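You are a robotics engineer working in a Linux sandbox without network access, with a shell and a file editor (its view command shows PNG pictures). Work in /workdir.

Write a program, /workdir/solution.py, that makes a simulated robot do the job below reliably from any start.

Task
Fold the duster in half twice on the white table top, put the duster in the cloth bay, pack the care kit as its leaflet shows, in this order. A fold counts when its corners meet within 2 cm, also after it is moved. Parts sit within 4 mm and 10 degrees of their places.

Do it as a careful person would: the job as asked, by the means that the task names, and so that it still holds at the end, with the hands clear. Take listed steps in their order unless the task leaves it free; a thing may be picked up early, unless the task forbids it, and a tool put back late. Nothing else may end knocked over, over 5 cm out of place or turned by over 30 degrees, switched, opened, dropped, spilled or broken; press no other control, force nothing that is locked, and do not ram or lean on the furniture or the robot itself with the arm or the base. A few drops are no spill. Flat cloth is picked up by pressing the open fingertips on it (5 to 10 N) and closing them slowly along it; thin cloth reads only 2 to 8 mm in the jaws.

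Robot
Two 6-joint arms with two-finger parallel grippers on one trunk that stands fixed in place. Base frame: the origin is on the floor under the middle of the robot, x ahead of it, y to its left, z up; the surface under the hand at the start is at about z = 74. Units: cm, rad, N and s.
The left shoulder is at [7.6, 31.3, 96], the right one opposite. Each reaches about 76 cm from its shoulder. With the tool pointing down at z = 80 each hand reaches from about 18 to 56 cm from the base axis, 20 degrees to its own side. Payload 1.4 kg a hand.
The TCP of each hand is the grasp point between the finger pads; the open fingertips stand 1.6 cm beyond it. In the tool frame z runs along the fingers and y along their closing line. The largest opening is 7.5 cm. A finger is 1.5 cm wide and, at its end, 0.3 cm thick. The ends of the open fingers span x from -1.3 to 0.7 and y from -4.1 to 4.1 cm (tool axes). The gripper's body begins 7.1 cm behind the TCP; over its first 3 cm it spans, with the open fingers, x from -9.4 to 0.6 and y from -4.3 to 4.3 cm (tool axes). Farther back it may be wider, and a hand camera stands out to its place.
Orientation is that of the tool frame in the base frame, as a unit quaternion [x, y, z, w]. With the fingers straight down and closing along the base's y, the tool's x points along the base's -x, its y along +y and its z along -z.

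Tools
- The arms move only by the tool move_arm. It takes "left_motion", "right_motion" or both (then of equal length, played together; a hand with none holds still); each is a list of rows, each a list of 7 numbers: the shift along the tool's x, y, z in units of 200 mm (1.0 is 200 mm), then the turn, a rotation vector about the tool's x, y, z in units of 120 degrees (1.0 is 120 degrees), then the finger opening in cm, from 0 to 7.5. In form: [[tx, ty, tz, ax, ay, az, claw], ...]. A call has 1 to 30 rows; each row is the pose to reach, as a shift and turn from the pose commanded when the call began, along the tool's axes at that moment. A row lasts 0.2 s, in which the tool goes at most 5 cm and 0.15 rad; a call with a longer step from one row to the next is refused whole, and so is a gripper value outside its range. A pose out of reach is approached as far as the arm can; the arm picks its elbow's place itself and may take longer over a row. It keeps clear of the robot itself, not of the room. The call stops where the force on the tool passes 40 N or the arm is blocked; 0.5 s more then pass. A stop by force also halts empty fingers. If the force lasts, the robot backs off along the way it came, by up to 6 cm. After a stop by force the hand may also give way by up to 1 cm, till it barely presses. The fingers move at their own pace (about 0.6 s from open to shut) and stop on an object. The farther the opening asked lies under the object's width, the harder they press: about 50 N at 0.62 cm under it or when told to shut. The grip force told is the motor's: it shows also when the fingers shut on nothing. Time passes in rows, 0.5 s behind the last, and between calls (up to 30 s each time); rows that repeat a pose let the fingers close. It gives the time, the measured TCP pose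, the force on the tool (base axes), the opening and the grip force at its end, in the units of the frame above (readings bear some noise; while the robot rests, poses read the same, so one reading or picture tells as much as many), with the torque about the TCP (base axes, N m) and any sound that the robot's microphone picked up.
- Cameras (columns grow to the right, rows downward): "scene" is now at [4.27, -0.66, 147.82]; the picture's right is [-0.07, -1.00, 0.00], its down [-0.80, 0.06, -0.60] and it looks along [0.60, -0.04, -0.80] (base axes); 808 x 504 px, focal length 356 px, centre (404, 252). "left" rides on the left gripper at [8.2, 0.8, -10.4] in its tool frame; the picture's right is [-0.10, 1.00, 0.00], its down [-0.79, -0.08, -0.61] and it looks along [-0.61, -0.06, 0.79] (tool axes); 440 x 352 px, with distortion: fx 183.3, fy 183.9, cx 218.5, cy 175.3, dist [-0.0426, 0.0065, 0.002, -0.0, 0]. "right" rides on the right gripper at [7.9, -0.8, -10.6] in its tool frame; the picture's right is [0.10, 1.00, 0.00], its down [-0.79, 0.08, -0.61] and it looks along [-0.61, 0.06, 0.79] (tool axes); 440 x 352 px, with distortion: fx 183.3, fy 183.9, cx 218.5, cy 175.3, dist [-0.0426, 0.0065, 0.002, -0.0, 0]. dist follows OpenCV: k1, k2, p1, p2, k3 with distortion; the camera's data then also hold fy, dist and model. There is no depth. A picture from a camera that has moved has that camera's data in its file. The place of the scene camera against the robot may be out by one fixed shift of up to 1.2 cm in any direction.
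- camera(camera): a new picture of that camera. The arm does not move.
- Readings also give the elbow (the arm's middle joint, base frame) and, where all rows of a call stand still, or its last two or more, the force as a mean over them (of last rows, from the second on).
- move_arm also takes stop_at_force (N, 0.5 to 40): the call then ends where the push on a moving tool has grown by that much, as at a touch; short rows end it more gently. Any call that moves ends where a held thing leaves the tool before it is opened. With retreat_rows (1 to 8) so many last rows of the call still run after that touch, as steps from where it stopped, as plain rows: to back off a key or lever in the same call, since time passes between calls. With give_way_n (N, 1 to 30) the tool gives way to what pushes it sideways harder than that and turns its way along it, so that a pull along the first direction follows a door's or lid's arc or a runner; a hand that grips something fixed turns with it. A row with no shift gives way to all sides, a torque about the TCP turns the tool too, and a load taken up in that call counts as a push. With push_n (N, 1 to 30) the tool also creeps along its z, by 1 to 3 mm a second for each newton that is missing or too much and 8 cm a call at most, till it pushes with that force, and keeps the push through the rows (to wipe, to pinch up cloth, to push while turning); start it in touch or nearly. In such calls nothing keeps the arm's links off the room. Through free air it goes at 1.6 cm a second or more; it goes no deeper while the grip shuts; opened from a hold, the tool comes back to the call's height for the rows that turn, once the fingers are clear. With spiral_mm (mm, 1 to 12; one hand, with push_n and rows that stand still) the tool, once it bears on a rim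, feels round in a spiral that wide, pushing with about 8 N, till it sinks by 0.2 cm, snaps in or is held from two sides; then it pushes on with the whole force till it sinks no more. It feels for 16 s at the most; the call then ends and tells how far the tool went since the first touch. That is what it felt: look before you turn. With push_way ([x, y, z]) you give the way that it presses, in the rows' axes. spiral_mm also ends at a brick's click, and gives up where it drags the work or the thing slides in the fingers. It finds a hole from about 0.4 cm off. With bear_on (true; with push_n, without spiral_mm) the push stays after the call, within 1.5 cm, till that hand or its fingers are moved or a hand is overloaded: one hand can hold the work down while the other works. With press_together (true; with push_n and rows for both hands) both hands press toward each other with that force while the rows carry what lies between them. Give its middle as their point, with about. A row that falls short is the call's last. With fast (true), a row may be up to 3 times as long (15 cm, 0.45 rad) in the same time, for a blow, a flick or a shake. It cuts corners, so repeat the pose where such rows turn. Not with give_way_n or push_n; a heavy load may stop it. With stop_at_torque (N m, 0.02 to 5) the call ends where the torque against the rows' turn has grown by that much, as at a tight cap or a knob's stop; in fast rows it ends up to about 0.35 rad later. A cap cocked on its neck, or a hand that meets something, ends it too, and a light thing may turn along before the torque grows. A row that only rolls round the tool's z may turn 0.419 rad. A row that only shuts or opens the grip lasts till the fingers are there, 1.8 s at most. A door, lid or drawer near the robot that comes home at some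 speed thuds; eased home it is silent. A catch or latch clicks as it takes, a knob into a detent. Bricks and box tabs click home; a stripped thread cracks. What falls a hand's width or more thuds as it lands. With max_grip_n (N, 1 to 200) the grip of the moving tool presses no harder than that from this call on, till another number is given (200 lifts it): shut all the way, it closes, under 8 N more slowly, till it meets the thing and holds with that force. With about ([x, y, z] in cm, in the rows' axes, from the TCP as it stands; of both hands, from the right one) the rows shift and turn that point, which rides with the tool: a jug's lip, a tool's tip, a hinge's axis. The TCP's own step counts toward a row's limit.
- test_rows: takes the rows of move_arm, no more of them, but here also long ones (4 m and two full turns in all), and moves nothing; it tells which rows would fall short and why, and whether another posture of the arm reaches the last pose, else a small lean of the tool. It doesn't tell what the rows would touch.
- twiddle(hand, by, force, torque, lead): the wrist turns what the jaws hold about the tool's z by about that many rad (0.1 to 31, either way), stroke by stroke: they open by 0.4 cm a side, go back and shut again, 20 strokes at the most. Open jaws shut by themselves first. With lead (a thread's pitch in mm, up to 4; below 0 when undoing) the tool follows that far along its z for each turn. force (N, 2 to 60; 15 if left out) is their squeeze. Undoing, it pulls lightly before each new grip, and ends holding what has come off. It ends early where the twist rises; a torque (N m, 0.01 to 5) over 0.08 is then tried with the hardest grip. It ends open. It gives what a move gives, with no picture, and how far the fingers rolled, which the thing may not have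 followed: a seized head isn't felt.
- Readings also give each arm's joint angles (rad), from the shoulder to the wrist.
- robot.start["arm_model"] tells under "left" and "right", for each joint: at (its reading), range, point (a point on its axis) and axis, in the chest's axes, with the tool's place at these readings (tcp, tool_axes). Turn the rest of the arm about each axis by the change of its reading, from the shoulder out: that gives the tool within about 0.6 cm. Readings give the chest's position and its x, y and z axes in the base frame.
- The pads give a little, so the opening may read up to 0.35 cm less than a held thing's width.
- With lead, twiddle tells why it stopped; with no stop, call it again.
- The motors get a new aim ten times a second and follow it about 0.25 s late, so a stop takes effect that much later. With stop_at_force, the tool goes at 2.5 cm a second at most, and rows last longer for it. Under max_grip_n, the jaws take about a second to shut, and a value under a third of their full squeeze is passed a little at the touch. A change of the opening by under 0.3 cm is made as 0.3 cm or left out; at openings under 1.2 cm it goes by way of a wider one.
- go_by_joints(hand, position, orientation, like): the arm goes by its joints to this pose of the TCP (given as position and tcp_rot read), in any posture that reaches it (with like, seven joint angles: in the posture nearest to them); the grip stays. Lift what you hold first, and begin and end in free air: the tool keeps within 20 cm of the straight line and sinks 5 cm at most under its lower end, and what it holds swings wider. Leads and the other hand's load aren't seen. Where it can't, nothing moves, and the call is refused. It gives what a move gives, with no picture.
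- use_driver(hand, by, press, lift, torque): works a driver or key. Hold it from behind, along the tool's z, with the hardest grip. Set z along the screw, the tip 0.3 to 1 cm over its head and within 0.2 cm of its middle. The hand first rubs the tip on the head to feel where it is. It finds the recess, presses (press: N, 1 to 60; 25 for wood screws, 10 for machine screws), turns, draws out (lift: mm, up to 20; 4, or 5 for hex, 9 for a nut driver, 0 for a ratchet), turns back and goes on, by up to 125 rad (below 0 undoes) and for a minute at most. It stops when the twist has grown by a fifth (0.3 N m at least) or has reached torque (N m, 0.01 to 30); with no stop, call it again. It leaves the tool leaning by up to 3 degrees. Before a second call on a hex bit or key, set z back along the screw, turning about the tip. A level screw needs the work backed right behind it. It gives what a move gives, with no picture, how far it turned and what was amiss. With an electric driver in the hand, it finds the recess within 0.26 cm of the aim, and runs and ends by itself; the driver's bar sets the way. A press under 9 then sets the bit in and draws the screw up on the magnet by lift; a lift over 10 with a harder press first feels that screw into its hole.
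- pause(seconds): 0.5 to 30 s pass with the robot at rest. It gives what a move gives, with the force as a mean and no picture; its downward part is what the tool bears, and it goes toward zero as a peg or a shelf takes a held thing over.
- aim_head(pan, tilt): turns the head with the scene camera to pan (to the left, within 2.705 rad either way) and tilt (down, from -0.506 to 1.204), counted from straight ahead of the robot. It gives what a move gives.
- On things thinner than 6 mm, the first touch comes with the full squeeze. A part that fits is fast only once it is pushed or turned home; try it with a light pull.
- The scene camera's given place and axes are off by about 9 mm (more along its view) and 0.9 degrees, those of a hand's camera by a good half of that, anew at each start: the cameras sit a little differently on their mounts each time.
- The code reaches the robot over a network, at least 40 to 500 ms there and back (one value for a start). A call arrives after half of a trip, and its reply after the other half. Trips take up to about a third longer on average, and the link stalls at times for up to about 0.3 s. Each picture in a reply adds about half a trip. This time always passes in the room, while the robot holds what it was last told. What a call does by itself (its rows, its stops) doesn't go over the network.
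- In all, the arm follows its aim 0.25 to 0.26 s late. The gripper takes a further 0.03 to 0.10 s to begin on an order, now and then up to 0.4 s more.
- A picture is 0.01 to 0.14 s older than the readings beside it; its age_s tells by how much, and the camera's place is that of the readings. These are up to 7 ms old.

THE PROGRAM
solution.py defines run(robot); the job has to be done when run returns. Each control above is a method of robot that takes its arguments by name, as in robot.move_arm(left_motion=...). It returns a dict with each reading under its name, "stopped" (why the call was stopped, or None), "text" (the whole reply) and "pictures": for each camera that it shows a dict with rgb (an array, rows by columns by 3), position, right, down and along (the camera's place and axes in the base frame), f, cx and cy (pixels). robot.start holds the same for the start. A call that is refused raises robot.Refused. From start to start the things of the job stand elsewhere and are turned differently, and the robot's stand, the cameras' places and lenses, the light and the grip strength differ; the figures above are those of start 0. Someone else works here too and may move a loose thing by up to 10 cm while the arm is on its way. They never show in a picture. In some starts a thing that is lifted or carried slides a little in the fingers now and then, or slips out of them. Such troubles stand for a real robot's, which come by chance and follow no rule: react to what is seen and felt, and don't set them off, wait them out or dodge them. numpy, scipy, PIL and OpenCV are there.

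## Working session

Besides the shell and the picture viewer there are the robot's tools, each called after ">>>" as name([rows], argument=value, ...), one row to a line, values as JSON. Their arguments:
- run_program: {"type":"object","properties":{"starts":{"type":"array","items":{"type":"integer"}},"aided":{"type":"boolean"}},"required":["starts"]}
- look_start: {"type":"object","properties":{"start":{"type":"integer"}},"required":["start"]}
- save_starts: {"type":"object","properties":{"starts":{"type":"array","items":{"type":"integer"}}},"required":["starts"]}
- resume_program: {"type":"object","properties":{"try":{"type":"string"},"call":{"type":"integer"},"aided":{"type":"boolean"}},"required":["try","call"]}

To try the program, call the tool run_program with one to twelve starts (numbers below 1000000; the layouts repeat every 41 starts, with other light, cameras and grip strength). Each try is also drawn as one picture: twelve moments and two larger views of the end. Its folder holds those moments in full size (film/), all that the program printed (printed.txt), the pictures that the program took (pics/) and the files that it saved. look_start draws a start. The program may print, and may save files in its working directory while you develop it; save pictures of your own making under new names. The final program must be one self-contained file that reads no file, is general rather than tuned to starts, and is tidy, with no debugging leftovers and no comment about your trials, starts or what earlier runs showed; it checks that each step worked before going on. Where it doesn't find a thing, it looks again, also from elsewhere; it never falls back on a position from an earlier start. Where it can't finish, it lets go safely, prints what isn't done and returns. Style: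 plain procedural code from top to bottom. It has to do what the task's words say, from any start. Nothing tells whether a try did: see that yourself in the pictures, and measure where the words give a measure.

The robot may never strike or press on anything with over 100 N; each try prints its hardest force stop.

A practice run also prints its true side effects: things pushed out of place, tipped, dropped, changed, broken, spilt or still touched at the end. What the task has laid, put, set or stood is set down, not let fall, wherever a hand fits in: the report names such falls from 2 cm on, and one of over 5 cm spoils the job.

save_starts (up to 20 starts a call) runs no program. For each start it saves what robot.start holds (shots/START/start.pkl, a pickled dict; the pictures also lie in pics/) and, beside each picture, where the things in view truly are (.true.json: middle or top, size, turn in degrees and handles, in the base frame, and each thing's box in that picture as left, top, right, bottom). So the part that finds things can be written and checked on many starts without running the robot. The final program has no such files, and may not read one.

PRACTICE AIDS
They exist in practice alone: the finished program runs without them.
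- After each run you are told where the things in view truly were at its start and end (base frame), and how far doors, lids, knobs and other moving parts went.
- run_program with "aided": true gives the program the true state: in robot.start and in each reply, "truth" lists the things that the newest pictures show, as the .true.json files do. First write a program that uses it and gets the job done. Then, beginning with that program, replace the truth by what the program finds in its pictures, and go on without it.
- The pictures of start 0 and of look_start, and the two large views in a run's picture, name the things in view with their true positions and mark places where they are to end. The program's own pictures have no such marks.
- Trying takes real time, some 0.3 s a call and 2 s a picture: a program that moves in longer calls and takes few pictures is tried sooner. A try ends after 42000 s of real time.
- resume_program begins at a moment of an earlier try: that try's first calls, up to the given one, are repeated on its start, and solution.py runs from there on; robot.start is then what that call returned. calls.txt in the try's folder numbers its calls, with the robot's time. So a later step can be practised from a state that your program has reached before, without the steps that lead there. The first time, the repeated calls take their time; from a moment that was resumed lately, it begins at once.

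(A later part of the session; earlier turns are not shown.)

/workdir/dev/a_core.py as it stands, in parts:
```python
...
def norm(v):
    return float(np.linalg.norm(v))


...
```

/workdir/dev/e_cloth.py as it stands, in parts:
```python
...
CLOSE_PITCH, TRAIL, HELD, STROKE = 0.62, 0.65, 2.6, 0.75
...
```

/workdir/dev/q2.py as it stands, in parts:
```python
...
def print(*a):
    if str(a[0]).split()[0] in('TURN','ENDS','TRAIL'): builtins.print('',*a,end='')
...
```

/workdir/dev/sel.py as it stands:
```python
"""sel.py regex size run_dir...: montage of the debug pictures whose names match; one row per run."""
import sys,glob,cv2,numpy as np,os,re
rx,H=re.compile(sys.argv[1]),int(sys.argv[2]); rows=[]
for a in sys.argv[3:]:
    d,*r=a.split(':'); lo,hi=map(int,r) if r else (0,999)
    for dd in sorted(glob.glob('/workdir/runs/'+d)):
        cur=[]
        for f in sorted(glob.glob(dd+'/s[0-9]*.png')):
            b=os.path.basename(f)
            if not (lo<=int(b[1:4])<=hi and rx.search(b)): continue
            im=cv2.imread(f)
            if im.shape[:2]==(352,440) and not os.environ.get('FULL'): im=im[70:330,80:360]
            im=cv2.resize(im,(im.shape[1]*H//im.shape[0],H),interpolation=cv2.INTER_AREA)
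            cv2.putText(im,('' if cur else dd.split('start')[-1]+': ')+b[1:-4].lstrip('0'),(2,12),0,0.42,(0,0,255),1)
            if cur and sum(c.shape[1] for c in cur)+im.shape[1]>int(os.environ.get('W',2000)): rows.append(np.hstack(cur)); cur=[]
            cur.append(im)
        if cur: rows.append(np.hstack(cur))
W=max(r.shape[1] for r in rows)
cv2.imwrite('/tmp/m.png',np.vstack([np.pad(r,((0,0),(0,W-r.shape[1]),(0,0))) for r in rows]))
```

>>> run_program(starts=[0,3,5,8,10,11,19,21,22,24,25,26], aided=true)

```text
start 0: the program ran to its end; ended at 1267 s after 643 calls; force stops 0; side effects: none; picture: runs/077_start0/film.png
truly, at the start (base frame, cm): duster middle [44.5, -1.4, 76.1], its own corners [[39.5, -3.5, 74.1], [48.4, -9.6, 74.1], [40.3, -5.3, 78.1], [39.2, 10.0, 74.1]], 23% lying open; white table top top [56.0, -2.0, 74.0], turned -90.0 degrees; cloth bay top [49.5, -34.5, 74.4], turned -90.0 degrees; worktop oil bottle middle [46.2, 33.6, 79.6], turned 90.0 degrees; green beeswax tin middle [58.2, 34.9, 76.3], turned -35.0 degrees; touch up pot middle [26.5, 37.8, 76.9], turned 155.0 degrees; cork block middle [39.4, 33.2, 77.7], turned 136.0 degrees; brown filler stick middle [29.1, 11.7, 77.0], turned -33.0 degrees; white filler stick middle [59.6, 14.7, 77.0], turned 73.0 degrees; black filler stick middle [40.8, 16.8, 77.0], turned -26.0 degrees; yellow filler stick middle [50.0, 24.0, 77.0], turned 122.0 degrees; care kit caddy middle [43.1, -34.5, 75.7], turned -90.0 degrees; folded shorts middle [41.0, 78.8, 76.4], turned -89.0 degrees; folded shorts middle [40.4, 78.0, 74.8], turned -91.0 degrees
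truly, at the end (base frame, cm): duster middle [41.0, 4.3, 74.2], its own corners [[24.9, 4.1, 74.1], [51.4, 16.6, 74.1], [51.2, 16.6, 74.1], [26.1, 4.0, 74.8]], 51% lying open; white table top top [56.0, -2.0, 74.0], turned -90.0 degrees; cloth bay top [49.5, -34.5, 74.4], turned -90.0 degrees; worktop oil bottle middle [46.2, 33.6, 79.6], turned 90.0 degrees; green beeswax tin middle [58.2, 34.9, 76.3], turned -35.0 degrees; touch up pot middle [26.5, 37.8, 76.9], turned 155.0 degrees; cork block middle [39.4, 33.2, 77.7], turned 136.0 degrees; brown filler stick middle [33.8, 42.4, 77.0], turned 25.0 degrees; white filler stick middle [35.5, 50.1, 77.0], turned 124.0 degrees; black filler stick middle [41.8, 44.5, 77.0], turned 22.0 degrees; yellow filler stick middle [27.6, 48.4, 77.0], turned 131.0 degrees; care kit caddy middle [43.2, -34.5, 75.7], turned -90.0 degrees; care kit leaflet middle [75.1, -28.4, 87.3], turned -81.0 degrees

start 3: the program ran to its end; ended at 1268 s after 671 calls; force stops 0; side effects: none; picture: runs/077_start3/film.png
truly, at the start (base frame, cm): duster middle [41.4, -12.6, 76.3], its own corners [[35.3, -12.5, 74.1], [38.0, -22.5, 74.1], [36.0, -12.8, 78.3], [43.4, -1.0, 74.1]], 23% lying open; white table top top [51.0, -12.0, 74.0], turned -90.0 degrees; cloth bay top [44.5, -44.5, 74.4], turned -90.0 degrees; worktop oil bottle middle [43.5, 22.1, 79.6], turned 58.0 degrees; green beeswax tin middle [58.4, 14.6, 76.3], turned -46.0 degrees; touch up pot middle [21.3, 33.6, 76.9], turned 46.0 degrees; cork block middle [27.5, 25.6, 77.7], turned -114.0 degrees; brown filler stick middle [71.5, 26.5, 77.0], turned 82.0 degrees; white filler stick middle [46.7, 13.8, 77.0], turned -99.0 degrees; black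 filler stick middle [62.8, 26.2, 77.0], turned 148.0 degrees; yellow filler stick middle [29.0, 3.0, 77.0], turned -102.0 degrees; folded shorts middle [36.0, 68.8, 76.4], turned -89.0 degrees; folded shorts middle [35.4, 67.9, 74.8], turned -91.0 degrees; care kit caddy middle [38.1, -44.5, 75.7], turned -90.0 degrees
truly, at the end (base frame, cm): duster middle [37.9, -7.8, 75.1], its own corners [[28.3, -9.8, 74.5], [37.6, -21.1, 74.1], [28.5, -9.7, 74.1], [39.0, 7.9, 74.8]], 41% lying open; white table top top [51.0, -12.0, 74.0], turned -90.0 degrees; cloth bay top [44.5, -44.5, 74.4], turned -90.0 degrees; worktop oil bottle middle [32.7, 36.2, 79.6], turned 82.0 degrees; green beeswax tin middle [48.0, 28.0, 76.3], turned -32.0 degrees; touch up pot middle [21.3, 33.6, 76.9], turned 46.0 degrees; cork block middle [27.5, 25.6, 77.7], turned -114.0 degrees; brown filler stick middle [71.5, 26.5, 77.0], turned 82.0 degrees; white filler stick middle [38.7, 28.1, 77.0], turned -93.0 degrees; black filler stick middle [62.8, 26.2, 77.0], turned 148.0 degrees; yellow filler stick middle [42.8, 36.3, 77.0], turned -81.0 degrees; care kit caddy middle [38.1, -44.5, 75.7], turned -90.0 degrees; folded shorts middle [36.0, 68.8, 76.4], turned -89.0 degrees; folded shorts middle [35.4, 67.9, 74.8], turned -91.0 degrees; care kit leaflet middle [71.0, -40.4, 87.3], turned -97.0 degrees

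start 5: the program ran to its end; ended at 1235 s after 633 calls; force stops 0; side effects: none; picture: runs/077_start5/film.png
truly, at the start (base frame, cm): duster middle [45.0, -14.4, 76.0], its own corners [[39.8, -17.1, 74.1], [48.6, -24.8, 74.1], [41.0, -18.5, 78.3], [42.2, -1.1, 74.1]], 21% lying open; white table top top [56.0, -12.0, 74.0], turned -90.0 degrees; cloth bay top [49.5, -44.5, 74.4], turned -90.0 degrees; worktop oil bottle middle [34.1, 28.6, 79.6], turned 174.0 degrees; green beeswax tin middle [67.2, 16.9, 76.3], turned 47.0 degrees; touch up pot middle [44.4, 13.7, 76.9], turned -108.0 degrees; cork block middle [65.6, 33.7, 77.7], turned 153.0 degrees; brown filler stick middle [40.1, 34.7, 77.0], turned 42.0 degrees; white filler stick middle [31.9, 22.8, 77.0], turned -10.0 degrees; black filler stick middle [41.8, 21.8, 77.0], turned 137.0 degrees; yellow filler stick middle [38.3, 16.8, 77.0], turned 135.0 degrees; folded shorts middle [41.0, 68.8, 76.4], turned -89.0 degrees; folded shorts middle [40.4, 67.9, 74.8], turned -91.0 degrees; care kit caddy middle [43.1, -44.5, 75.7], turned -90.0 degrees
truly, at the end (base frame, cm): duster middle [41.6, 1.3, 74.3], its own corners [[52.6, 13.3, 74.1], [51.1, 13.3, 74.2], [24.9, 1.1, 74.1], [28.6, -0.2, 74.1]], 52% lying open; white table top top [56.0, -12.0, 74.0], turned -90.0 degrees; cloth bay top [49.5, -44.5, 74.4], turned -90.0 degrees; worktop oil bottle middle [34.1, 28.6, 79.6], turned 174.0 degrees; green beeswax tin middle [67.2, 16.9, 76.3], turned 47.0 degrees; touch up pot middle [47.6, 40.3, 76.9], turned -71.0 degrees; cork block middle [65.6, 33.7, 77.7], turned 153.0 degrees; brown filler stick middle [40.1, 34.7, 77.0], turned 42.0 degrees; white filler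 stick middle [31.9, 22.8, 77.0], turned -10.0 degrees; black filler stick middle [41.8, 21.8, 77.0], turned 137.0 degrees; yellow filler stick middle [31.7, 38.3, 77.0], turned -162.0 degrees; care kit caddy middle [43.1, -44.5, 75.7], turned -90.0 degrees; folded shorts middle [41.0, 68.8, 76.4], turned -89.0 degrees; folded shorts middle [40.4, 67.9, 74.8], turned -91.0 degrees

start 8: the program ran to its end; ended at 1279 s after 734 calls; force stops 0; side effects: none; picture: runs/077_start8/film.png
truly, at the start (base frame, cm): duster middle [49.2, -6.9, 76.0], its own corners [[43.6, -7.7, 74.1], [49.0, -16.7, 74.1], [43.5, -7.3, 77.0], [49.8, 6.1, 76.7]], 24% lying open; white table top top [61.0, -12.0, 74.0], turned -90.0 degrees; cloth bay top [54.5, -44.5, 74.4], turned -90.0 degrees; worktop oil bottle middle [38.6, 16.2, 79.6], turned -123.0 degrees; green beeswax tin middle [58.3, 25.1, 76.3], turned 49.0 degrees; touch up pot middle [33.4, 23.2, 76.9], turned -145.0 degrees; cork block middle [40.4, 6.5, 77.7], turned -30.0 degrees; brown filler stick middle [63.8, 35.4, 77.0], turned 155.0 degrees; white filler stick middle [55.9, 15.3, 77.0], turned -65.0 degrees; black filler stick middle [48.6, 5.5, 77.0], turned 94.0 degrees; yellow filler stick middle [29.7, 16.7, 77.0], turned -40.0 degrees; care kit caddy middle [48.1, -44.5, 75.7], turned -90.0 degrees; folded shorts middle [46.0, 68.8, 76.4], turned -89.0 degrees; folded shorts middle [45.4, 67.9, 74.8], turned -91.0 degrees
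truly, at the end (base frame, cm): duster middle [43.9, -3.3, 74.2], its own corners [[30.2, -17.7, 74.8], [53.4, -17.5, 74.6], [52.6, 11.4, 74.5], [31.4, 10.7, 74.1]], 86% lying open; white table top top [61.0, -12.0, 74.0], turned -90.0 degrees; green beeswax tin middle [58.3, 25.1, 76.3], turned 49.0 degrees; touch up pot middle [33.4, 23.2, 76.9], turned -145.0 degrees; cork block middle [48.3, 39.0, 77.7], turned 12.0 degrees; white filler stick middle [36.5, 29.1, 77.0], turned -93.0 degrees; black filler stick middle [50.2, 31.1, 77.0], turned 91.0 degrees; care kit caddy middle [48.1, -44.5, 75.7], turned -90.0 degrees; care kit leaflet middle [81.6, -46.5, 87.3], turned -82.0 degrees

start 10: the program ran to its end; ended at 1452 s after 758 calls; force stops 0; side effects: none; picture: runs/077_start10/film.png
truly, at the start (base frame, cm): duster middle [39.9, -7.0, 76.3], its own corners [[34.7, -8.7, 74.1], [41.4, -16.6, 75.3], [36.0, -10.6, 79.5], [35.4, 5.1, 74.1]], 21% lying open; white table top top [46.0, -7.0, 74.0], turned -90.0 degrees; cloth bay top [39.5, -39.5, 74.4], turned -90.0 degrees; worktop oil bottle middle [27.1, 5.6, 79.6], turned 21.0 degrees; green beeswax tin middle [48.8, 10.0, 76.3], turned -19.0 degrees; touch up pot middle [46.0, 39.6, 76.9], turned -38.0 degrees; cork block middle [46.6, 29.1, 77.7], turned -125.0 degrees; brown filler stick middle [41.7, 12.6, 77.0], turned -108.0 degrees; white filler stick middle [26.1, 14.0, 77.0], turned -1.0 degrees; black filler stick middle [27.5, 44.1, 77.0], turned 13.0 degrees; yellow filler stick middle [32.0, 14.4, 77.0], turned -100.0 degrees; care kit caddy middle [33.1, -39.5, 75.7], turned -90.0 degrees; care kit leaflet middle [65.0, -37.2, 87.3], turned -89.0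 degrees
truly, at the end (base frame, cm): duster middle [43.2, -4.6, 74.2], its own corners [[51.6, -16.9, 74.2], [50.0, 9.7, 75.7], [26.9, 7.3, 74.7], [33.2, -21.5, 74.1]], 83% lying open; white table top top [46.0, -7.0, 74.0], turned -90.0 degrees; worktop oil bottle middle [31.8, 35.2, 79.6], turned 82.0 degrees; cork block middle [46.6, 29.1, 77.7], turned -125.0 degrees; brown filler stick middle [27.9, 27.3, 77.0], turned -96.0 degrees; white filler stick middle [38.0, 43.4, 77.0], turned 24.0 degrees; black filler stick middle [27.5, 44.1, 77.0], turned 13.0 degrees; yellow filler stick middle [36.1, 27.2, 77.0], turned -95.0 degrees; care kit leaflet middle [65.0, -37.2, 87.3], turned -89.0 degrees; care kit caddy middle [35.8, -46.9, 75.7], turned -93.0 degrees

start 11: the program ran to its end; ended at 1286 s after 652 calls; force stops 0; side effects: none; picture: runs/077_start11/film.png
truly, at the start (base frame, cm): duster middle [52.4, -10.5, 76.5], its own corners [[47.9, -13.5, 74.1], [56.0, -19.0, 74.1], [47.2, -16.3, 78.2], [48.5, 1.3, 74.1]], 22% lying open; white table top top [56.0, -12.0, 74.0], turned -90.0 degrees; cloth bay top [49.5, -44.5, 74.4], turned -90.0 degrees; worktop oil bottle middle [30.3, 18.4, 79.6], turned 161.0 degrees; green beeswax tin middle [56.3, 16.6, 76.3], turned 119.0 degrees; touch up pot middle [37.6, 0.8, 76.9], turned 123.0 degrees; cork block middle [27.1, 9.8, 77.7], turned 121.0 degrees; brown filler stick middle [44.5, 14.9, 77.0], turned -80.0 degrees; white filler stick middle [51.9, 28.7, 77.0], turned 129.0 degrees; black filler stick middle [38.8, 24.9, 77.0], turned -58.0 degrees; yellow filler stick middle [68.0, 16.4, 77.0], turned -164.0 degrees; care kit caddy middle [43.1, -44.5,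 75.7], turned -90.0 degrees; folded shorts middle [41.0, 68.8, 76.4], turned -89.0 degrees; folded shorts middle [40.4, 67.9, 74.8], turned -91.0 degrees
truly, at the end (base frame, cm): duster middle [36.5, -5.9, 75.5], its own corners [[42.7, -6.1, 74.1], [30.1, 12.0, 74.1], [41.6, -11.5, 74.1], [40.9, -23.2, 74.1]], 39% lying open; white table top top [56.0, -12.0, 74.0], turned -90.0 degrees; cloth bay top [49.5, -44.5, 74.4], turned -90.0 degrees; worktop oil bottle middle [34.0, 36.3, 79.6], turned -159.0 degrees; green beeswax tin middle [45.4, 26.2, 76.3], turned 128.0 degrees; touch up pot middle [55.5, 40.3, 76.9], turned 179.0 degrees; cork block middle [45.9, 36.2, 77.7], turned -171.0 degrees; brown filler stick middle [29.9, 28.3, 77.0], turned -95.0 degrees; white filler stick middle [51.9, 28.7, 77.0], turned 129.0 degrees; black filler stick middle [38.8, 24.9, 77.0], turned -58.0 degrees; yellow filler stick middle [68.0, 16.4, 77.0], turned -164.0 degrees; care kit caddy middle [43.1, -44.5, 75.7], turned -90.0 degrees; folded shorts middle [41.0, 68.8, 76.4], turned -89.0 degrees; folded shorts middle [40.4, 67.9, 74.8], turned -91.0 degrees; care kit leaflet middle [75.3, -36.4, 87.3], turned -90.0 degrees

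start 19: the program crashed; ended at 1252 s after 786 calls; force stops 0; side effects: none; picture: runs/077_start19/film.png
truly, at the start (base frame, cm): duster middle [38.8, -13.2, 76.4], its own corners [[33.3, -15.1, 74.1], [42.2, -20.6, 74.1], [32.4, -17.3, 76.2], [33.2, -2.7, 74.1]], 21% lying open; white table top top [51.0, -12.0, 74.0], turned -90.0 degrees; cloth bay top [44.5, -44.5, 74.4], turned -90.0 degrees; worktop oil bottle middle [29.2, 7.9, 79.6], turned 62.0 degrees; green beeswax tin middle [35.1, 36.2, 76.3], turned -107.0 degrees; touch up pot middle [64.1, 17.1, 76.9], turned 35.0 degrees; cork block middle [43.6, 33.5, 77.7], turned 102.0 degrees; brown filler stick middle [60.0, 7.6, 77.0], turned -118.0 degrees; white filler stick middle [46.5, 17.9, 77.0], turned 102.0 degrees; black filler stick middle [39.0, 10.3, 77.0], turned -2.0 degrees; yellow filler stick middle [20.8, 27.5, 77.0], turned -172.0 degrees; care kit caddy middle [38.1, -44.5, 75.7], turned -90.0 degrees; folded shorts middle [36.0, 68.8, 76.4], turned -89.0 degrees; folded shorts middle [35.4, 67.9, 74.8], turned -91.0 degrees
truly, at the end (base frame, cm): duster middle [44.2, -3.6, 74.7], its own corners [[32.9, -16.4, 74.2], [54.2, -17.0, 75.2], [51.6, 11.0, 75.6], [37.0, 3.4, 77.4]], 61% lying open; white table top top [51.0, -12.0, 74.0], turned -90.0 degrees; cloth bay top [44.5, -44.5, 74.4], turned -90.0 degrees; worktop oil bottle middle [29.2, 28.0, 79.6], turned 103.0 degrees; touch up pot middle [53.8, 31.9, 76.9], turned 54.0 degrees; cork block middle [43.6, 33.5, 77.7], turned 102.0 degrees; brown filler stick middle [49.8, 24.0, 77.0], turned -96.0 degrees; white filler stick middle [51.2, 40.2, 77.0], turned 104.0 degrees; black filler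 stick middle [39.3, 23.9, 77.0], turned -9.0 degrees; yellow filler stick middle [20.8, 27.5, 77.0], turned -172.0 degrees; care kit leaflet middle [69.7, -39.2, 87.3], turned -93.0 degrees
Traceback (most recent call last):
  File "solution.py", line 2434, in run
    cycles(0, 1100, 3)
    ~~~~~~^^^^^^^^^^^^
  File "solution.py", line 2417, in cycles
    elif (trailed or openness(outline) > 0.4) and spread_more(outline, chance, top_only):
                                                  ~~~~~~~~~~~^^^^^^^^^^^^^^^^^^^^^^^^^^^
  File "solution.py", line 2001, in spread_more
    turn_out(near, far, holds, way != SIDE[near])
    ~~~~~~~~^^^^^^^^^^^^^^^^^^^^^^^^^^^^^^^^^^^^^
  File "solution.py", line 1946, in turn_out
    take_up(holds)
    ~~~~~~~^^^^^^^
  File "solution.py", line 1829, in take_up
    pinch({hand: holds[hand] for hand in hands}, opening, force)
    ~~~~~^^^^^^^^^^^^^^^^^^^^^^^^^^^^^^^^^^^^^^^^^^^^^^^^^^^^^^^
  File "solution.py", line 1778, in pinch
    play([{hand: (p + behind[hand] * [1, 1, 0.5] + UP * 0.5, R, opening) for hand, (p, R) in poses.items()}] * 2)
    ~~~~^^^^^^^^^^^^^^^^^^^^^^^^^^^^^^^^^^^^^^^^^^^^^^^^^^^^^^^^^^^^^^^^^^^^^^^^^^^^^^^^^^^^^^^^^^^^^^^^^^^^^^^^^
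  File "solution.py", line 210, in play
    reply = note(S["robot"].move_arm(**motions, **options))
                 ~~~~~~~~~~~~~~~~~~~^^^^^^^^^^^^^^^^^^^^^^
Refused: row 1 steps farther than a row can; nothing moved

start 21: the program ran to its end; ended at 1432 s after 668 calls; force stops 0; side effects: none; picture: runs/077_start21/film.png
truly, at the start (base frame, cm): duster middle [49.1, -17.2, 76.3], its own corners [[45.2, -20.5, 74.1], [53.9, -25.7, 74.1], [45.2, -21.4, 78.3], [41.5, -6.6, 74.1]], 22% lying open; white table top top [56.0, -17.0, 74.0], turned -90.0 degrees; cloth bay top [49.5, -49.5, 74.4], turned -90.0 degrees; worktop oil bottle middle [71.4, 22.9, 79.6], turned 135.0 degrees; green beeswax tin middle [40.9, 23.1, 76.3], turned 171.0 degrees; touch up pot middle [25.3, 14.3, 76.9], turned -159.0 degrees; cork block middle [42.9, 14.0, 77.7], turned 141.0 degrees; brown filler stick middle [51.7, -2.6, 77.0], turned 117.0 degrees; white filler stick middle [28.0, 3.3, 77.0], turned -165.0 degrees; black filler stick middle [53.1, 10.6, 77.0], turned 133.0 degrees; yellow filler stick middle [47.5, 21.4, 77.0], turned -62.0 degrees; folded shorts middle [41.0, 63.8, 76.4], turned -89.0 degrees; folded shorts middle [40.4, 62.9, 74.8], turned -91.0 degrees; care kit caddy middle [43.1, -49.5, 75.7], turned -90.0 degrees
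truly, at the end (base frame, cm): duster middle [41.7, -2.5, 74.2], its own corners [[56.0, 11.8, 75.8], [29.6, 9.8, 74.1], [27.0, -16.4, 74.8], [54.3, -17.2, 75.9]], 96% lying open; white table top top [56.0, -17.0, 74.0], turned -90.0 degrees; worktop oil bottle middle [71.4, 22.9, 79.6], turned 135.0 degrees; green beeswax tin middle [47.3, 32.9, 76.3], turned -140.0 degrees; touch up pot middle [32.2, 28.9, 76.9], turned -123.0 degrees; cork block middle [27.5, 35.5, 77.7], turned -166.0 degrees; brown filler stick middle [37.3, 29.1, 77.0], turned 178.0 degrees; black filler stick middle [49.1, 23.1, 77.0], turned 171.0 degrees; yellow filler stick middle [41.6, 25.3, 77.0], turned -97.0 degrees; care kit leaflet middle [77.7, -44.3, 87.3], turned -87.0 degrees; care kit caddy middle [43.1, -49.5, 75.7], turned -90.0 degrees

start 22: the program ran to its end; ended at 1304 s after 663 calls; force stops 0; side effects: none; picture: runs/077_start22/film.png
truly, at the start (base frame, cm): duster middle [48.8, -9.8, 76.4], its own corners [[44.4, -7.8, 74.9], [46.9, -21.5, 75.1], [45.6, -10.7, 80.6], [50.1, 3.1, 76.5]], 22% lying open; white table top top [56.0, -7.0, 74.0], turned -90.0 degrees; cloth bay top [49.5, -39.5, 74.4], turned -90.0 degrees; worktop oil bottle middle [30.3, 25.2, 79.6], turned 85.0 degrees; green beeswax tin middle [41.5, 39.2, 76.3], turned 171.0 degrees; touch up pot middle [37.7, 5.1, 76.9], turned -25.0 degrees; cork block middle [55.1, 32.4, 77.7], turned 25.0 degrees; brown filler stick middle [34.9, 37.5, 77.0], turned -121.0 degrees; white filler stick middle [62.1, 17.8, 77.0], turned -123.0 degrees; black filler stick middle [48.6, 20.5, 77.0], turned -83.0 degrees; yellow filler stick middle [29.5, 10.2, 77.0], turned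 -44.0 degrees; care kit caddy middle [43.1, -39.5, 75.7], turned -90.0 degrees; folded shorts middle [41.0, 73.8, 76.4], turned -89.0 degrees; folded shorts middle [40.4, 72.9, 74.8], turned -91.0 degrees
truly, at the end (base frame, cm): duster middle [42.6, 6.5, 74.4], its own corners [[40.6, -13.0, 74.1], [44.6, -1.2, 74.6], [41.2, 20.9, 75.4], [26.7, 12.2, 75.4]], 68% lying open; white table top top [56.0, -7.0, 74.0], turned -90.0 degrees; cloth bay top [49.5, -39.5, 74.4], turned -90.0 degrees; worktop oil bottle middle [29.7, 29.8, 79.6], turned 96.0 degrees; green beeswax tin middle [41.5, 39.2, 76.3], turned 171.0 degrees; touch up pot middle [39.7, 27.9, 76.9], turned 9.0 degrees; cork block middle [55.1, 32.4, 77.7], turned 25.0 degrees; brown filler stick middle [34.9, 37.5, 77.0], turned -121.0 degrees; black filler stick middle [33.7, 45.8, 77.0], turned -60.0 degrees; yellow filler stick middle [27.9, 41.9, 77.0], turned 28.0 degrees

start 24: the program ran to its end; ended at 1257 s after 733 calls; force stops 0; side effects: none; picture: runs/077_start24/film.png
truly, at the start (base frame, cm): duster middle [36.5, -10.2, 76.4], its own corners [[31.6, -12.7, 74.1], [38.3, -21.2, 74.1], [33.6, -15.1, 79.5], [32.9, 0.3, 74.1]], 20% lying open; white table top top [51.0, -12.0, 74.0], turned -90.0 degrees; cloth bay top [44.5, -44.5, 74.4], turned -90.0 degrees; worktop oil bottle middle [44.5, 20.4, 79.6], turned 6.0 degrees; green beeswax tin middle [49.6, 7.0, 76.3], turned -119.0 degrees; touch up pot middle [37.0, 28.0, 76.9], turned -83.0 degrees; cork block middle [22.7, 2.2, 77.7], turned -76.0 degrees; brown filler stick middle [47.5, 30.7, 77.0], turned 147.0 degrees; white filler stick middle [23.8, 19.3, 77.0], turned 6.0 degrees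; black filler stick middle [35.8, 34.7, 77.0], turned 30.0 degrees; yellow filler stick middle [37.8, 16.8, 77.0], turned -83.0 degrees; care kit caddy middle [38.1, -44.5, 75.7], turned -90.0 degrees
truly, at the end (base frame, cm): duster middle [43.2, -3.6, 74.4], its own corners [[46.1, -24.5, 74.4], [31.0, -5.1, 74.1], [48.1, 17.4, 74.1], [33.7, -3.0, 74.3]], 43% lying open; white table top top [51.0, -12.0, 74.0], turned -90.0 degrees; cloth bay top [44.5, -44.5, 74.4], turned -90.0 degrees; worktop oil bottle middle [26.8, 38.1, 79.6], turned 41.0 degrees; green beeswax tin middle [56.1, 36.2, 76.3], turned -85.0 degrees; touch up pot middle [37.0, 28.0, 76.9], turned -83.0 degrees; cork block middle [44.9, 40.0, 77.7], turned 15.0 degrees; brown filler stick middle [47.5, 30.7, 77.0], turned 147.0 degrees; white filler stick middle [26.7, 28.1, 77.0], turned -4.0 degrees; black filler stick middle [35.8, 34.7, 77.0], turned 30.0 degrees; yellow filler stick middle [34.7, 40.1, 77.0], turned -70.0 degrees; care kit caddy middle [38.1, -44.5, 75.7], turned -90.0 degrees; care kit leaflet middle [73.1, -31.7, 87.3], turned -94.0 degrees

start 25: the program ran to its end; ended at 1381 s after 760 calls; force stops 0; side effects: none; picture: runs/077_start25/film.png
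truly, at the start (base frame, cm): duster middle [35.2, -14.2, 76.1], its own corners [[30.4, -15.0, 74.1], [36.5, -25.5, 74.1], [29.6, -18.3, 77.8], [36.3, -0.8, 74.1]], 21% lying open; white table top top [46.0, -12.0, 74.0], turned -90.0 degrees; cloth bay top [39.5, -44.5, 74.4], turned -90.0 degrees; worktop oil bottle middle [52.8, 19.7, 79.6], turned -173.0 degrees; green beeswax tin middle [26.4, 39.3, 76.3], turned -120.0 degrees; touch up pot middle [45.2, 0.2, 76.9], turned -157.0 degrees; cork block middle [45.6, 37.6, 77.7], turned 16.0 degrees; brown filler stick middle [45.3, 8.6, 77.0], turned -23.0 degrees; white filler stick middle [27.2, 16.6, 77.0], turned 10.0 degrees; black filler stick middle [37.8, 13.7, 77.0], turned 49.0 degrees; yellow filler stick middle [30.9, 7.6, 77.0], turned -148.0 degrees; care kit caddy middle [33.1, -44.5, 75.7], turned -90.0 degrees; folded shorts middle [31.0, 68.8, 76.4], turned -89.0 degrees; folded shorts middle [30.4, 67.9, 74.8], turned -91.0 degrees; care kit leaflet middle [63.9, -34.5, 87.3], turned -96.0 degrees; level middle [51.5, 75.0, 75.8], turned -84.0 degrees
truly, at the end (base frame, cm): duster middle [38.4, -3.7, 74.2], its own corners [[25.2, -19.3, 74.1], [26.5, 9.3, 75.4], [51.6, 12.0, 74.1], [54.2, -16.7, 74.5]], 92% lying open; white table top top [46.0, -12.0, 74.0], turned -90.0 degrees; cloth bay top [42.2, -44.5, 74.4], turned -91.0 degrees; worktop oil bottle middle [33.3, 30.4, 79.6], turned -160.0 degrees; green beeswax tin middle [26.4, 39.3, 76.3], turned -120.0 degrees; touch up pot middle [25.8, 30.6, 76.9], turned -119.0 degrees; cork block middle [45.6, 37.6, 77.7], turned 16.0 degrees; brown filler stick middle [49.9, 28.7, 77.0], turned -2.0 degrees; white filler stick middle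 [35.9, 40.6, 77.0], turned 18.0 degrees; black filler stick middle [42.0, 26.5, 77.0], turned 84.0 degrees; yellow filler stick middle [26.1, 24.7, 77.0], turned -104.0 degrees; care kit caddy middle [35.9, -44.4, 75.7], turned -91.0 degrees; folded shorts middle [31.0, 68.8, 76.4], turned -89.0 degrees; folded shorts middle [30.4, 67.9, 74.8], turned -91.0 degrees

start 26: the program ran to its end; ended at 1288 s after 711 calls; force stops 0; side effects: none; picture: runs/077_start26/film.png
truly, at the start (base frame, cm): duster middle [49.4, 10.2, 76.0], its own corners [[43.9, 7.5, 74.1], [52.4, 0.3, 74.1], [43.4, 7.7, 76.0], [44.7, 21.6, 74.1]], 25% lying open; white table top top [56.0, 3.0, 74.0], turned -90.0 degrees; cloth bay top [49.5, -29.5, 74.4], turned -90.0 degrees; worktop oil bottle middle [34.1, 15.7, 79.6], turned 97.0 degrees; green beeswax tin middle [49.6, 53.6, 76.3], turned -47.0 degrees; touch up pot middle [24.7, 23.9, 76.9], turned 68.0 degrees; cork block middle [62.8, 40.0, 77.7], turned -72.0 degrees; brown filler stick middle [31.3, 27.0, 77.0], turned -161.0 degrees; white filler stick middle [25.2, 17.9, 77.0], turned 112.0 degrees; black filler stick middle [66.8, 31.8, 77.0], turned 20.0 degrees; yellow filler stick middle [47.6, 32.0, 77.0], turned -106.0 degrees; care kit caddy middle [43.1, -29.5, 75.7], turned -90.0 degrees
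truly, at the end (base frame, cm): duster middle [42.0, 13.0, 75.1], its own corners [[30.0, 15.2, 74.1], [47.4, 15.7, 74.1], [47.0, 19.4, 74.1], [28.3, 14.4, 74.1]], 39% lying open; white table top top [56.0, 3.0, 74.0], turned -90.0 degrees; cloth bay top [49.5, -29.8, 74.4], turned -90.0 degrees; worktop oil bottle middle [33.8, 43.5, 79.6], turned 152.0 degrees; green beeswax tin middle [49.6, 53.6, 76.3], turned -47.0 degrees; touch up pot middle [33.5, 53.1, 76.9], turned 108.0 degrees; cork block middle [62.8, 40.0, 77.7], turned -72.0 degrees; brown filler stick middle [39.7, 35.3, 77.0], turned -171.0 degrees; white filler stick middle [43.8, 43.3, 77.0], turned -161.0 degrees; black filler stick middle [66.8, 31.8, 77.0], turned 20.0 degrees; yellow filler stick middle [47.6, 32.0, 77.0], turned -106.0 degrees; care kit caddy middle [43.2, -29.7, 75.7], turned -90.0 degrees
```

```bash
cd /workdir; cat > dev/s2.py <<'E'
"""s2.py run_glob: compact story of each start"""
import sys,glob,re
for d in sorted(glob.glob('/workdir/runs/'+sys.argv[1])):
    L=open(d+'/log.txt').read().split('\n'); out=d.split('start')[-1]+':'
    for l in L:
        m=re.search(r'top (\d+) loop .*?\]\], ([\d.]+), ([\d.]+)\) area (\d+) \[(.*)\]',l)
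        if m: out+=' %s=%d'%(m[1],float(m[2])*100); D=sorted(map(float,m[5].split(',')))
        m=re.search(r' (TURN|ENDS|TRAIL|EDGE|FLAT|LOST|REJECTED|FAILED)',l)
        if m: out+={'TURN':' U','ENDS':' N','TRAIL':' T','EDGE':' E','FLAT':' F','LOST':' lost','REJECTED':' rej(%.1f %.1f %.1f)'%(D[0],D[1],D[-1]),'FAILED':' FAILED'}[m[1]]
        if ' STRIP' in l: out+=' STRIP(%.1f %.1f)'%(D[0],D[1])
        if ' PACKET' in l: out+=' PACKET(%.1f)'%D[-1]
        if ' BAY' in l: out+=' BAY(%.1f)'%D[-1]
        if 'PLAY' in l and not out.endswith('!'): out+=' '+('slip' if 'left the tool' in l else 'arm' if 'other arm' in l else 'body' if 'body' in l else '?')+'!'
    print(out)
E
python3 dev/s2.py '077*'
```

```text
0: 10=23 T 12=24 N 14=47 U body! 17=70 U 20=75 E 23=88 F ?! 30=51 STRIP(0.3 1.0) 44=28 PACKET(2.6) 50=27 BAY(3.1) 53=27 T 55=22 N slip! 57=22 T slip! 59=26 N 61=45 U arm! 64=59 N 66=54 U arm! 69=70 E 72=78 U arm! lost 74=78 U 77=77 U arm! 80=87 E 83=86 F
10: 12=21 T 14=32 N slip! 16=43 U 19=41 N 21=53 E 24=51 U 27=55 U 30=72 U 33=62 E 36=85 E 39=83 F 42=92 F ?! 49=53 STRIP(1.8 6.4) 63=28 rej(0.7 4.2 13.2) T 65=32 N 67=61 E 70=85 E 73=89 E
11: 12=22 T slip! 14=28 N 16=45 U slip! 19=40 U slip! 22=63 U arm! 25=60 N 27=77 F 30=84 N 32=79 F slip! 39=50 STRIP(1.5 1.6) lost 46=28 rej(3.4 4.3 12.3) T 48=26 N 50=27 T 52=54 N 54=45 U slip! 57=69 N 59=47 U slip! 62=42 N slip! 64=41 U 67=35 T slip! 69=33 N 71=40 T
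19: 12=21 T 14=27 N slip! 16=40 U slip! 19=71 E 22=97 F 29=51 STRIP(1.4 3.4) lost 36=35 rej(5.6 6.6 16.1) T 38=28 N 40=44 U 43=78 U 46=56 N 48=80 F 51=76 E 54=80 F 61=51 rej(1.8 3.7 29.6) U lost 64=51 N 66=48 U 69=44 N slip! 71=61 N slip! 73=64 U 76=51 U 79=49 N arm! 81=64 N 83=60 N 85=61 U arm!
21: slip! 16=22 T 18=36 N 20=43 N lost 22=43 U lost 25=43 N lost 27=43 N lost 29=43 N lost 31=43 N lost 33=43 U 36=36 T ?! 38=37 N 40=59 N arm! 42=70 U 45=67 N 47=55 U 50=56 U 53=70 E U 56=47 E 59=47 N 61=44 U 64=67 U 67=80 F U 70=70 N
22: 12=22 T 14=37 N slip! 16=42 U arm! 19=40 T 21=28 N 23=44 U 26=65 N 28=69 U arm! lost arm! 30=69 U 33=62 E U 36=53 E slip! 39=63 U arm! 42=67 U 45=72 E U 48=55 U slip! 51=61 U slip! 54=51 U 57=49 E N 59=84 E 62=97 F 69=51 rej(1.8 6.5 29.1) N 71=63 E U
24: 12=20 T 14=37 N slip! 16=45 T 18=42 U 21=42 N 23=46 U 26=54 E 29=82 F 36=52 STRIP(0.4 0.8) 50=27 PACKET(3.5) 56=27 BAY(3.2) 59=27 T 61=24 N 63=23 T 65=20 N 67=31 T 69=34 N slip! 71=37 T 73=27 N 75=28 T 77=24 N arm! 79=25 T 81=28 N slip! 83=34 T 85=28 N
25: 14=21 T 16=28 N slip! 18=30 T 20=40 N slip! 22=54 U 25=35 T 27=35 N 29=51 U 32=69 U body! 35=54 U 38=69 U arm! lost ?! 40=69 U 43=70 U body! 46=81 U 49=74 E 52=82 E 55=92 U arm! 58=75 U arm! 61=59 U arm! 64=61 E 67=79 E 70=89 E 73=92 U arm! lost
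26: 10=25 T slip! 12=38 U slip! 15=39 T 17=39 U 20=60 U arm! 23=56 U 26=62 N slip! 28=96 E 31=83 N 33=56 U 36=54 U 39=64 E 42=83 F 49=53 STRIP(2.0 4.1) lost 56=30 rej(3.4 4.9 13.0) T 58=34 N 60=33 T 62=28 N 64=46 U 67=73 E 70=96 F 77=50 rej(0.7 2.8 29.9) U lost 80=50 U lost 83=50 U
3: 10=23 T 12=30 N 14=39 T 16=35 N slip! 18=48 U 21=77 U 24=77 F 27=97 F 34=52 STRIP(1.9 3.0) 48=28 rej(1.0 2.9 12.3) T slip! 50=20 T 52=32 N slip! 54=34 T 56=35 N 58=48 U 61=44 U 64=38 T 66=25 N 68=24 T 70=28 N 72=33 T slip! 74=31 N 76=28 T
5: 6=21 T 8=38 N 10=43 U slip! 13=78 U 16=64 E U 19=69 E 22=89 F 29=52 STRIP(1.5 3.9) lost 32=52 STRIP(1.5 3.9) lost 35=52 STRIP(1.5 3.9) lost 38=52 STRIP(1.5 3.9) lost 41=52 STRIP(1.5 3.9) lost 44=52 STRIP(1.5 3.9) lost 47=52 STRIP(1.5 3.9) lost 50=52 STRIP(1.5 3.9) lost 53=52 STRIP(1.5 3.9) lost 56=52 STRIP(1.5 3.9) lost 59=52 STRIP(1.5 3.9) lost 62=52 STRIP(1.5 3.9) lost 65=52 STRIP(1.5 3.9) lost 68=52 STRIP(1.5 3.9) lost 71=52 STRIP(1.5 3.9) lost 74=52 STRIP(1.5 3.9) lost 77=52 STRIP(1.5 3.9) lost 80=52 STRIP(1.5 3.9) lost 83=52 STRIP(1.5 3.9) lost 86=52 STRIP(1.5 3.9) lost 89=52 STRIP(1.5 3.9) lost 92=52 STRIP(1.5 3.9) lost 95=52 STRIP(1.5 3.9) lost
8: 12=25 T 14=33 N 16=62 U 19=75 E 22=87 F 29=51 STRIP(1.2 4.7) 43=26 rej(0.7 2.1 9.2) T 45=36 N slip! 47=45 U slip! 50=77 U arm! 53=47 N 55=63 U arm! lost 57=63 U arm! lost ?! 59=63 U arm! lost 61=63 U arm! lost ?! 63=63 U arm! lost ?! 65=63 U arm! lost ?! 67=63 U arm! lost ?! 69=63 U arm! lost 71=63 U arm! lost ?! 73=63 U arm! lost ?! 75=63 U arm! lost ?! 77=63 U arm! lost 79=63 U 82=44 U slip! 85=30 T 87=30 N slip! 89=56 U slip! 92=65 N slip! 94=75 E
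```

```bash
cd /workdir; cat > dev/s3.py <<'E'
"""s3.py run_glob: fold 1 details"""
import sys,glob,re,numpy as np
np.set_printoptions(suppress=True,precision=1,linewidth=200)
def C(l): return np.array(eval(re.search(r'\((\[\[.*?\]\])',l)[1]))
for d in sorted(glob.glob('/workdir/runs/'+sys.argv[1])):
    st=None
    for l in open(d+'/log.txt'):
        if ' loop ' in l:
            if st and 'down' in st:
                F,H,D,E=st['flat'],st['hang'],st['down'],C(l); o=np.argsort(F[:,0]); n=sorted(o[:2],key=lambda i:-F[i,1]); f=sorted(o[2:],key=lambda i:-F[i,1])
                s='%s:%s '%(d.split('start')[-1],re.search(r'top (\d+)',l)[1])
                for k in(0,1):
                    s+='| %s c%d%d gap %s side %.1f hang z %.1f %.1f d %.1f down %s end %s '%('LR'[k],n[k],f[k],st['gap'][k],np.linalg.norm(F[n[k]]-F[f[k]]),H[n[k],2]-74,H[f[k],2]-74,np.linalg.norm(H[n[k]]-H[f[k]]),'%.1f'%np.linalg.norm(D[n[k]]-D[f[k]]),(E[n[k]]-E[f[k]])@np.array([[.905,.426,0],[-.426,.905,0],[0,0,1]]).T)
                print(s,'tips',st['tips'])
            st=dict(flat=C(l),gap=[],tips=[])
        elif st is not None:
            if ' hang (' in l: st['hang']=C(l); st['tips'].append(round(float(l.split()[-1].strip(']') or l.split()[-2])-74,1))
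            if ' down (' in l and 'hang' in st: st['down']=C(l)
            m=re.search(r'pinch .*gap ([\d.]+)',l)
            if m: st['gap'].append(m[1])
E
python3 dev/s3.py '077*'; W=1900 python3 dev/sel.py 'Tloop|hang|down' 190 '077_start8:22:29' '077_start22:62:69' '077_start19:22:29' '077_start26:70:77' '077_start5:22:29' '077_start3:27:34'
```

```text
0:30 | L c01 gap 0.2 side 29.1 hang z 2.8 2.5 d 2.1 down 0.5 end [0.1 0.3 0. ] | R c32 gap 0.2 side 21.7 hang z 1.2 1.4 d 2.6 down 1.1 end [-0.   0.9  0.5]  tips [14.8, 14.4]
10:49 | L c30 gap 0.2 side 25.1 hang z 0.3 4.3 d 4.1 down 6.3 end [-0.4  6.4  0. ] | R c21 gap 0.2 side 24.9 hang z 0.4 4.2 d 4.0 down 1.8 end [-1.8  0.1  0. ]  tips [14.7, 15.0]
11:39 | L c23 gap 0.21 side 16.7 hang z 2.3 2.5 d 2.0 down 3.6 end [0.6 1.5 0. ] | R c10 gap 0.15 side 20.4 hang z 2.0 2.3 d 3.1 down 1.5 end [0.8 1.2 0.4]  tips [14.6, 15.1]
19:29 | L c03 gap 0.21 side 28.4 hang z 3.1 3.8 d 2.1 down 3.3 end [1.3 3.2 0. ] | R c12 gap 0.21 side 27.9 hang z 1.8 1.6 d 3.0 down 1.4 end [0.  0.  1.4]  tips [15.1, 15.1]
19:61 | L c32 gap 0.19 side 18.0 hang z 3.8 3.2 d 1.4 down 1.9 end [-0.7  1.5  0.7] | R c01 gap 0.19 side 20.9 hang z 2.1 3.3 d 2.7 down 3.7 end [-2.5  2.5  1.1]  tips [15.1, 15.7]
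22:69 | L c23 gap 0.16 side 28.0 hang z 0.8 4.4 d 4.3 down 6.9 end [ 0.2  6.4 -0.3] | R c10 gap 0.19 side 28.8 hang z 2.8 2.5 d 1.9 down 1.7 end [-1.7 -0.5  0. ]  tips [14.7, 15.2]
24:36 | L c30 gap 0.18 side 21.3 hang z 2.1 2.2 d 0.3 down 1.3 end [-0.3  0.7  0. ] | R c21 gap 0.18 side 21.9 hang z 2.6 2.3 d 2.1 down 0.4 end [ 0.2 -0.1  0.3]  tips [14.8, 15.2]
26:49 | L c01 gap 0.19 side 22.3 hang z 5.7 1.4 d 4.6 down 4.3 end [ 1.5 -3.8  0. ] | R c32 gap 0.19 side 22.0 hang z 2.4 2.9 d 3.8 down 2.0 end [1.7 0.6 0.7]  tips [15.0, 15.6]
26:77 | L c21 gap 0.18 side 28.9 hang z 4.9 3.5 d 2.4 down 2.5 end [1.6 0.8 2.1] | R c30 gap 0.19 side 27.0 hang z 3.0 1.8 d 2.0 down 0.7 end [0.5 0.5 0. ]  tips [15.3, 15.1]
3:34 | L c30 gap 0.18 side 28.8 hang z 1.8 1.9 d 1.7 down 2.3 end [-1.6  1.1  0. ] | R c21 gap 0.18 side 28.4 hang z 2.5 3.1 d 3.2 down 3.1 end [-2.1  2.2  0.2]  tips [14.8, 15.1]
5:29 | L c10 gap 0.2 side 22.6 hang z 1.8 2.2 d 2.1 down 1.9 end [-1.4  0.6  0.1] | R c23 gap 0.15 side 24.1 hang z 1.4 3.9 d 5.0 down 4.0 end [-2.8  2.8  0. ]  tips [14.7, 15.1]
8:29 | L c03 gap 0.2 side 22.4 hang z 2.2 2.8 d 2.5 down 1.7 end [-1.   0.6  0. ] | R c12 gap 0.13 side 22.4 hang z 5.3 0.8 d 6.3 down 4.6 end [-1.  -4.6  0.1]  tips [15.1, 15.0]
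```

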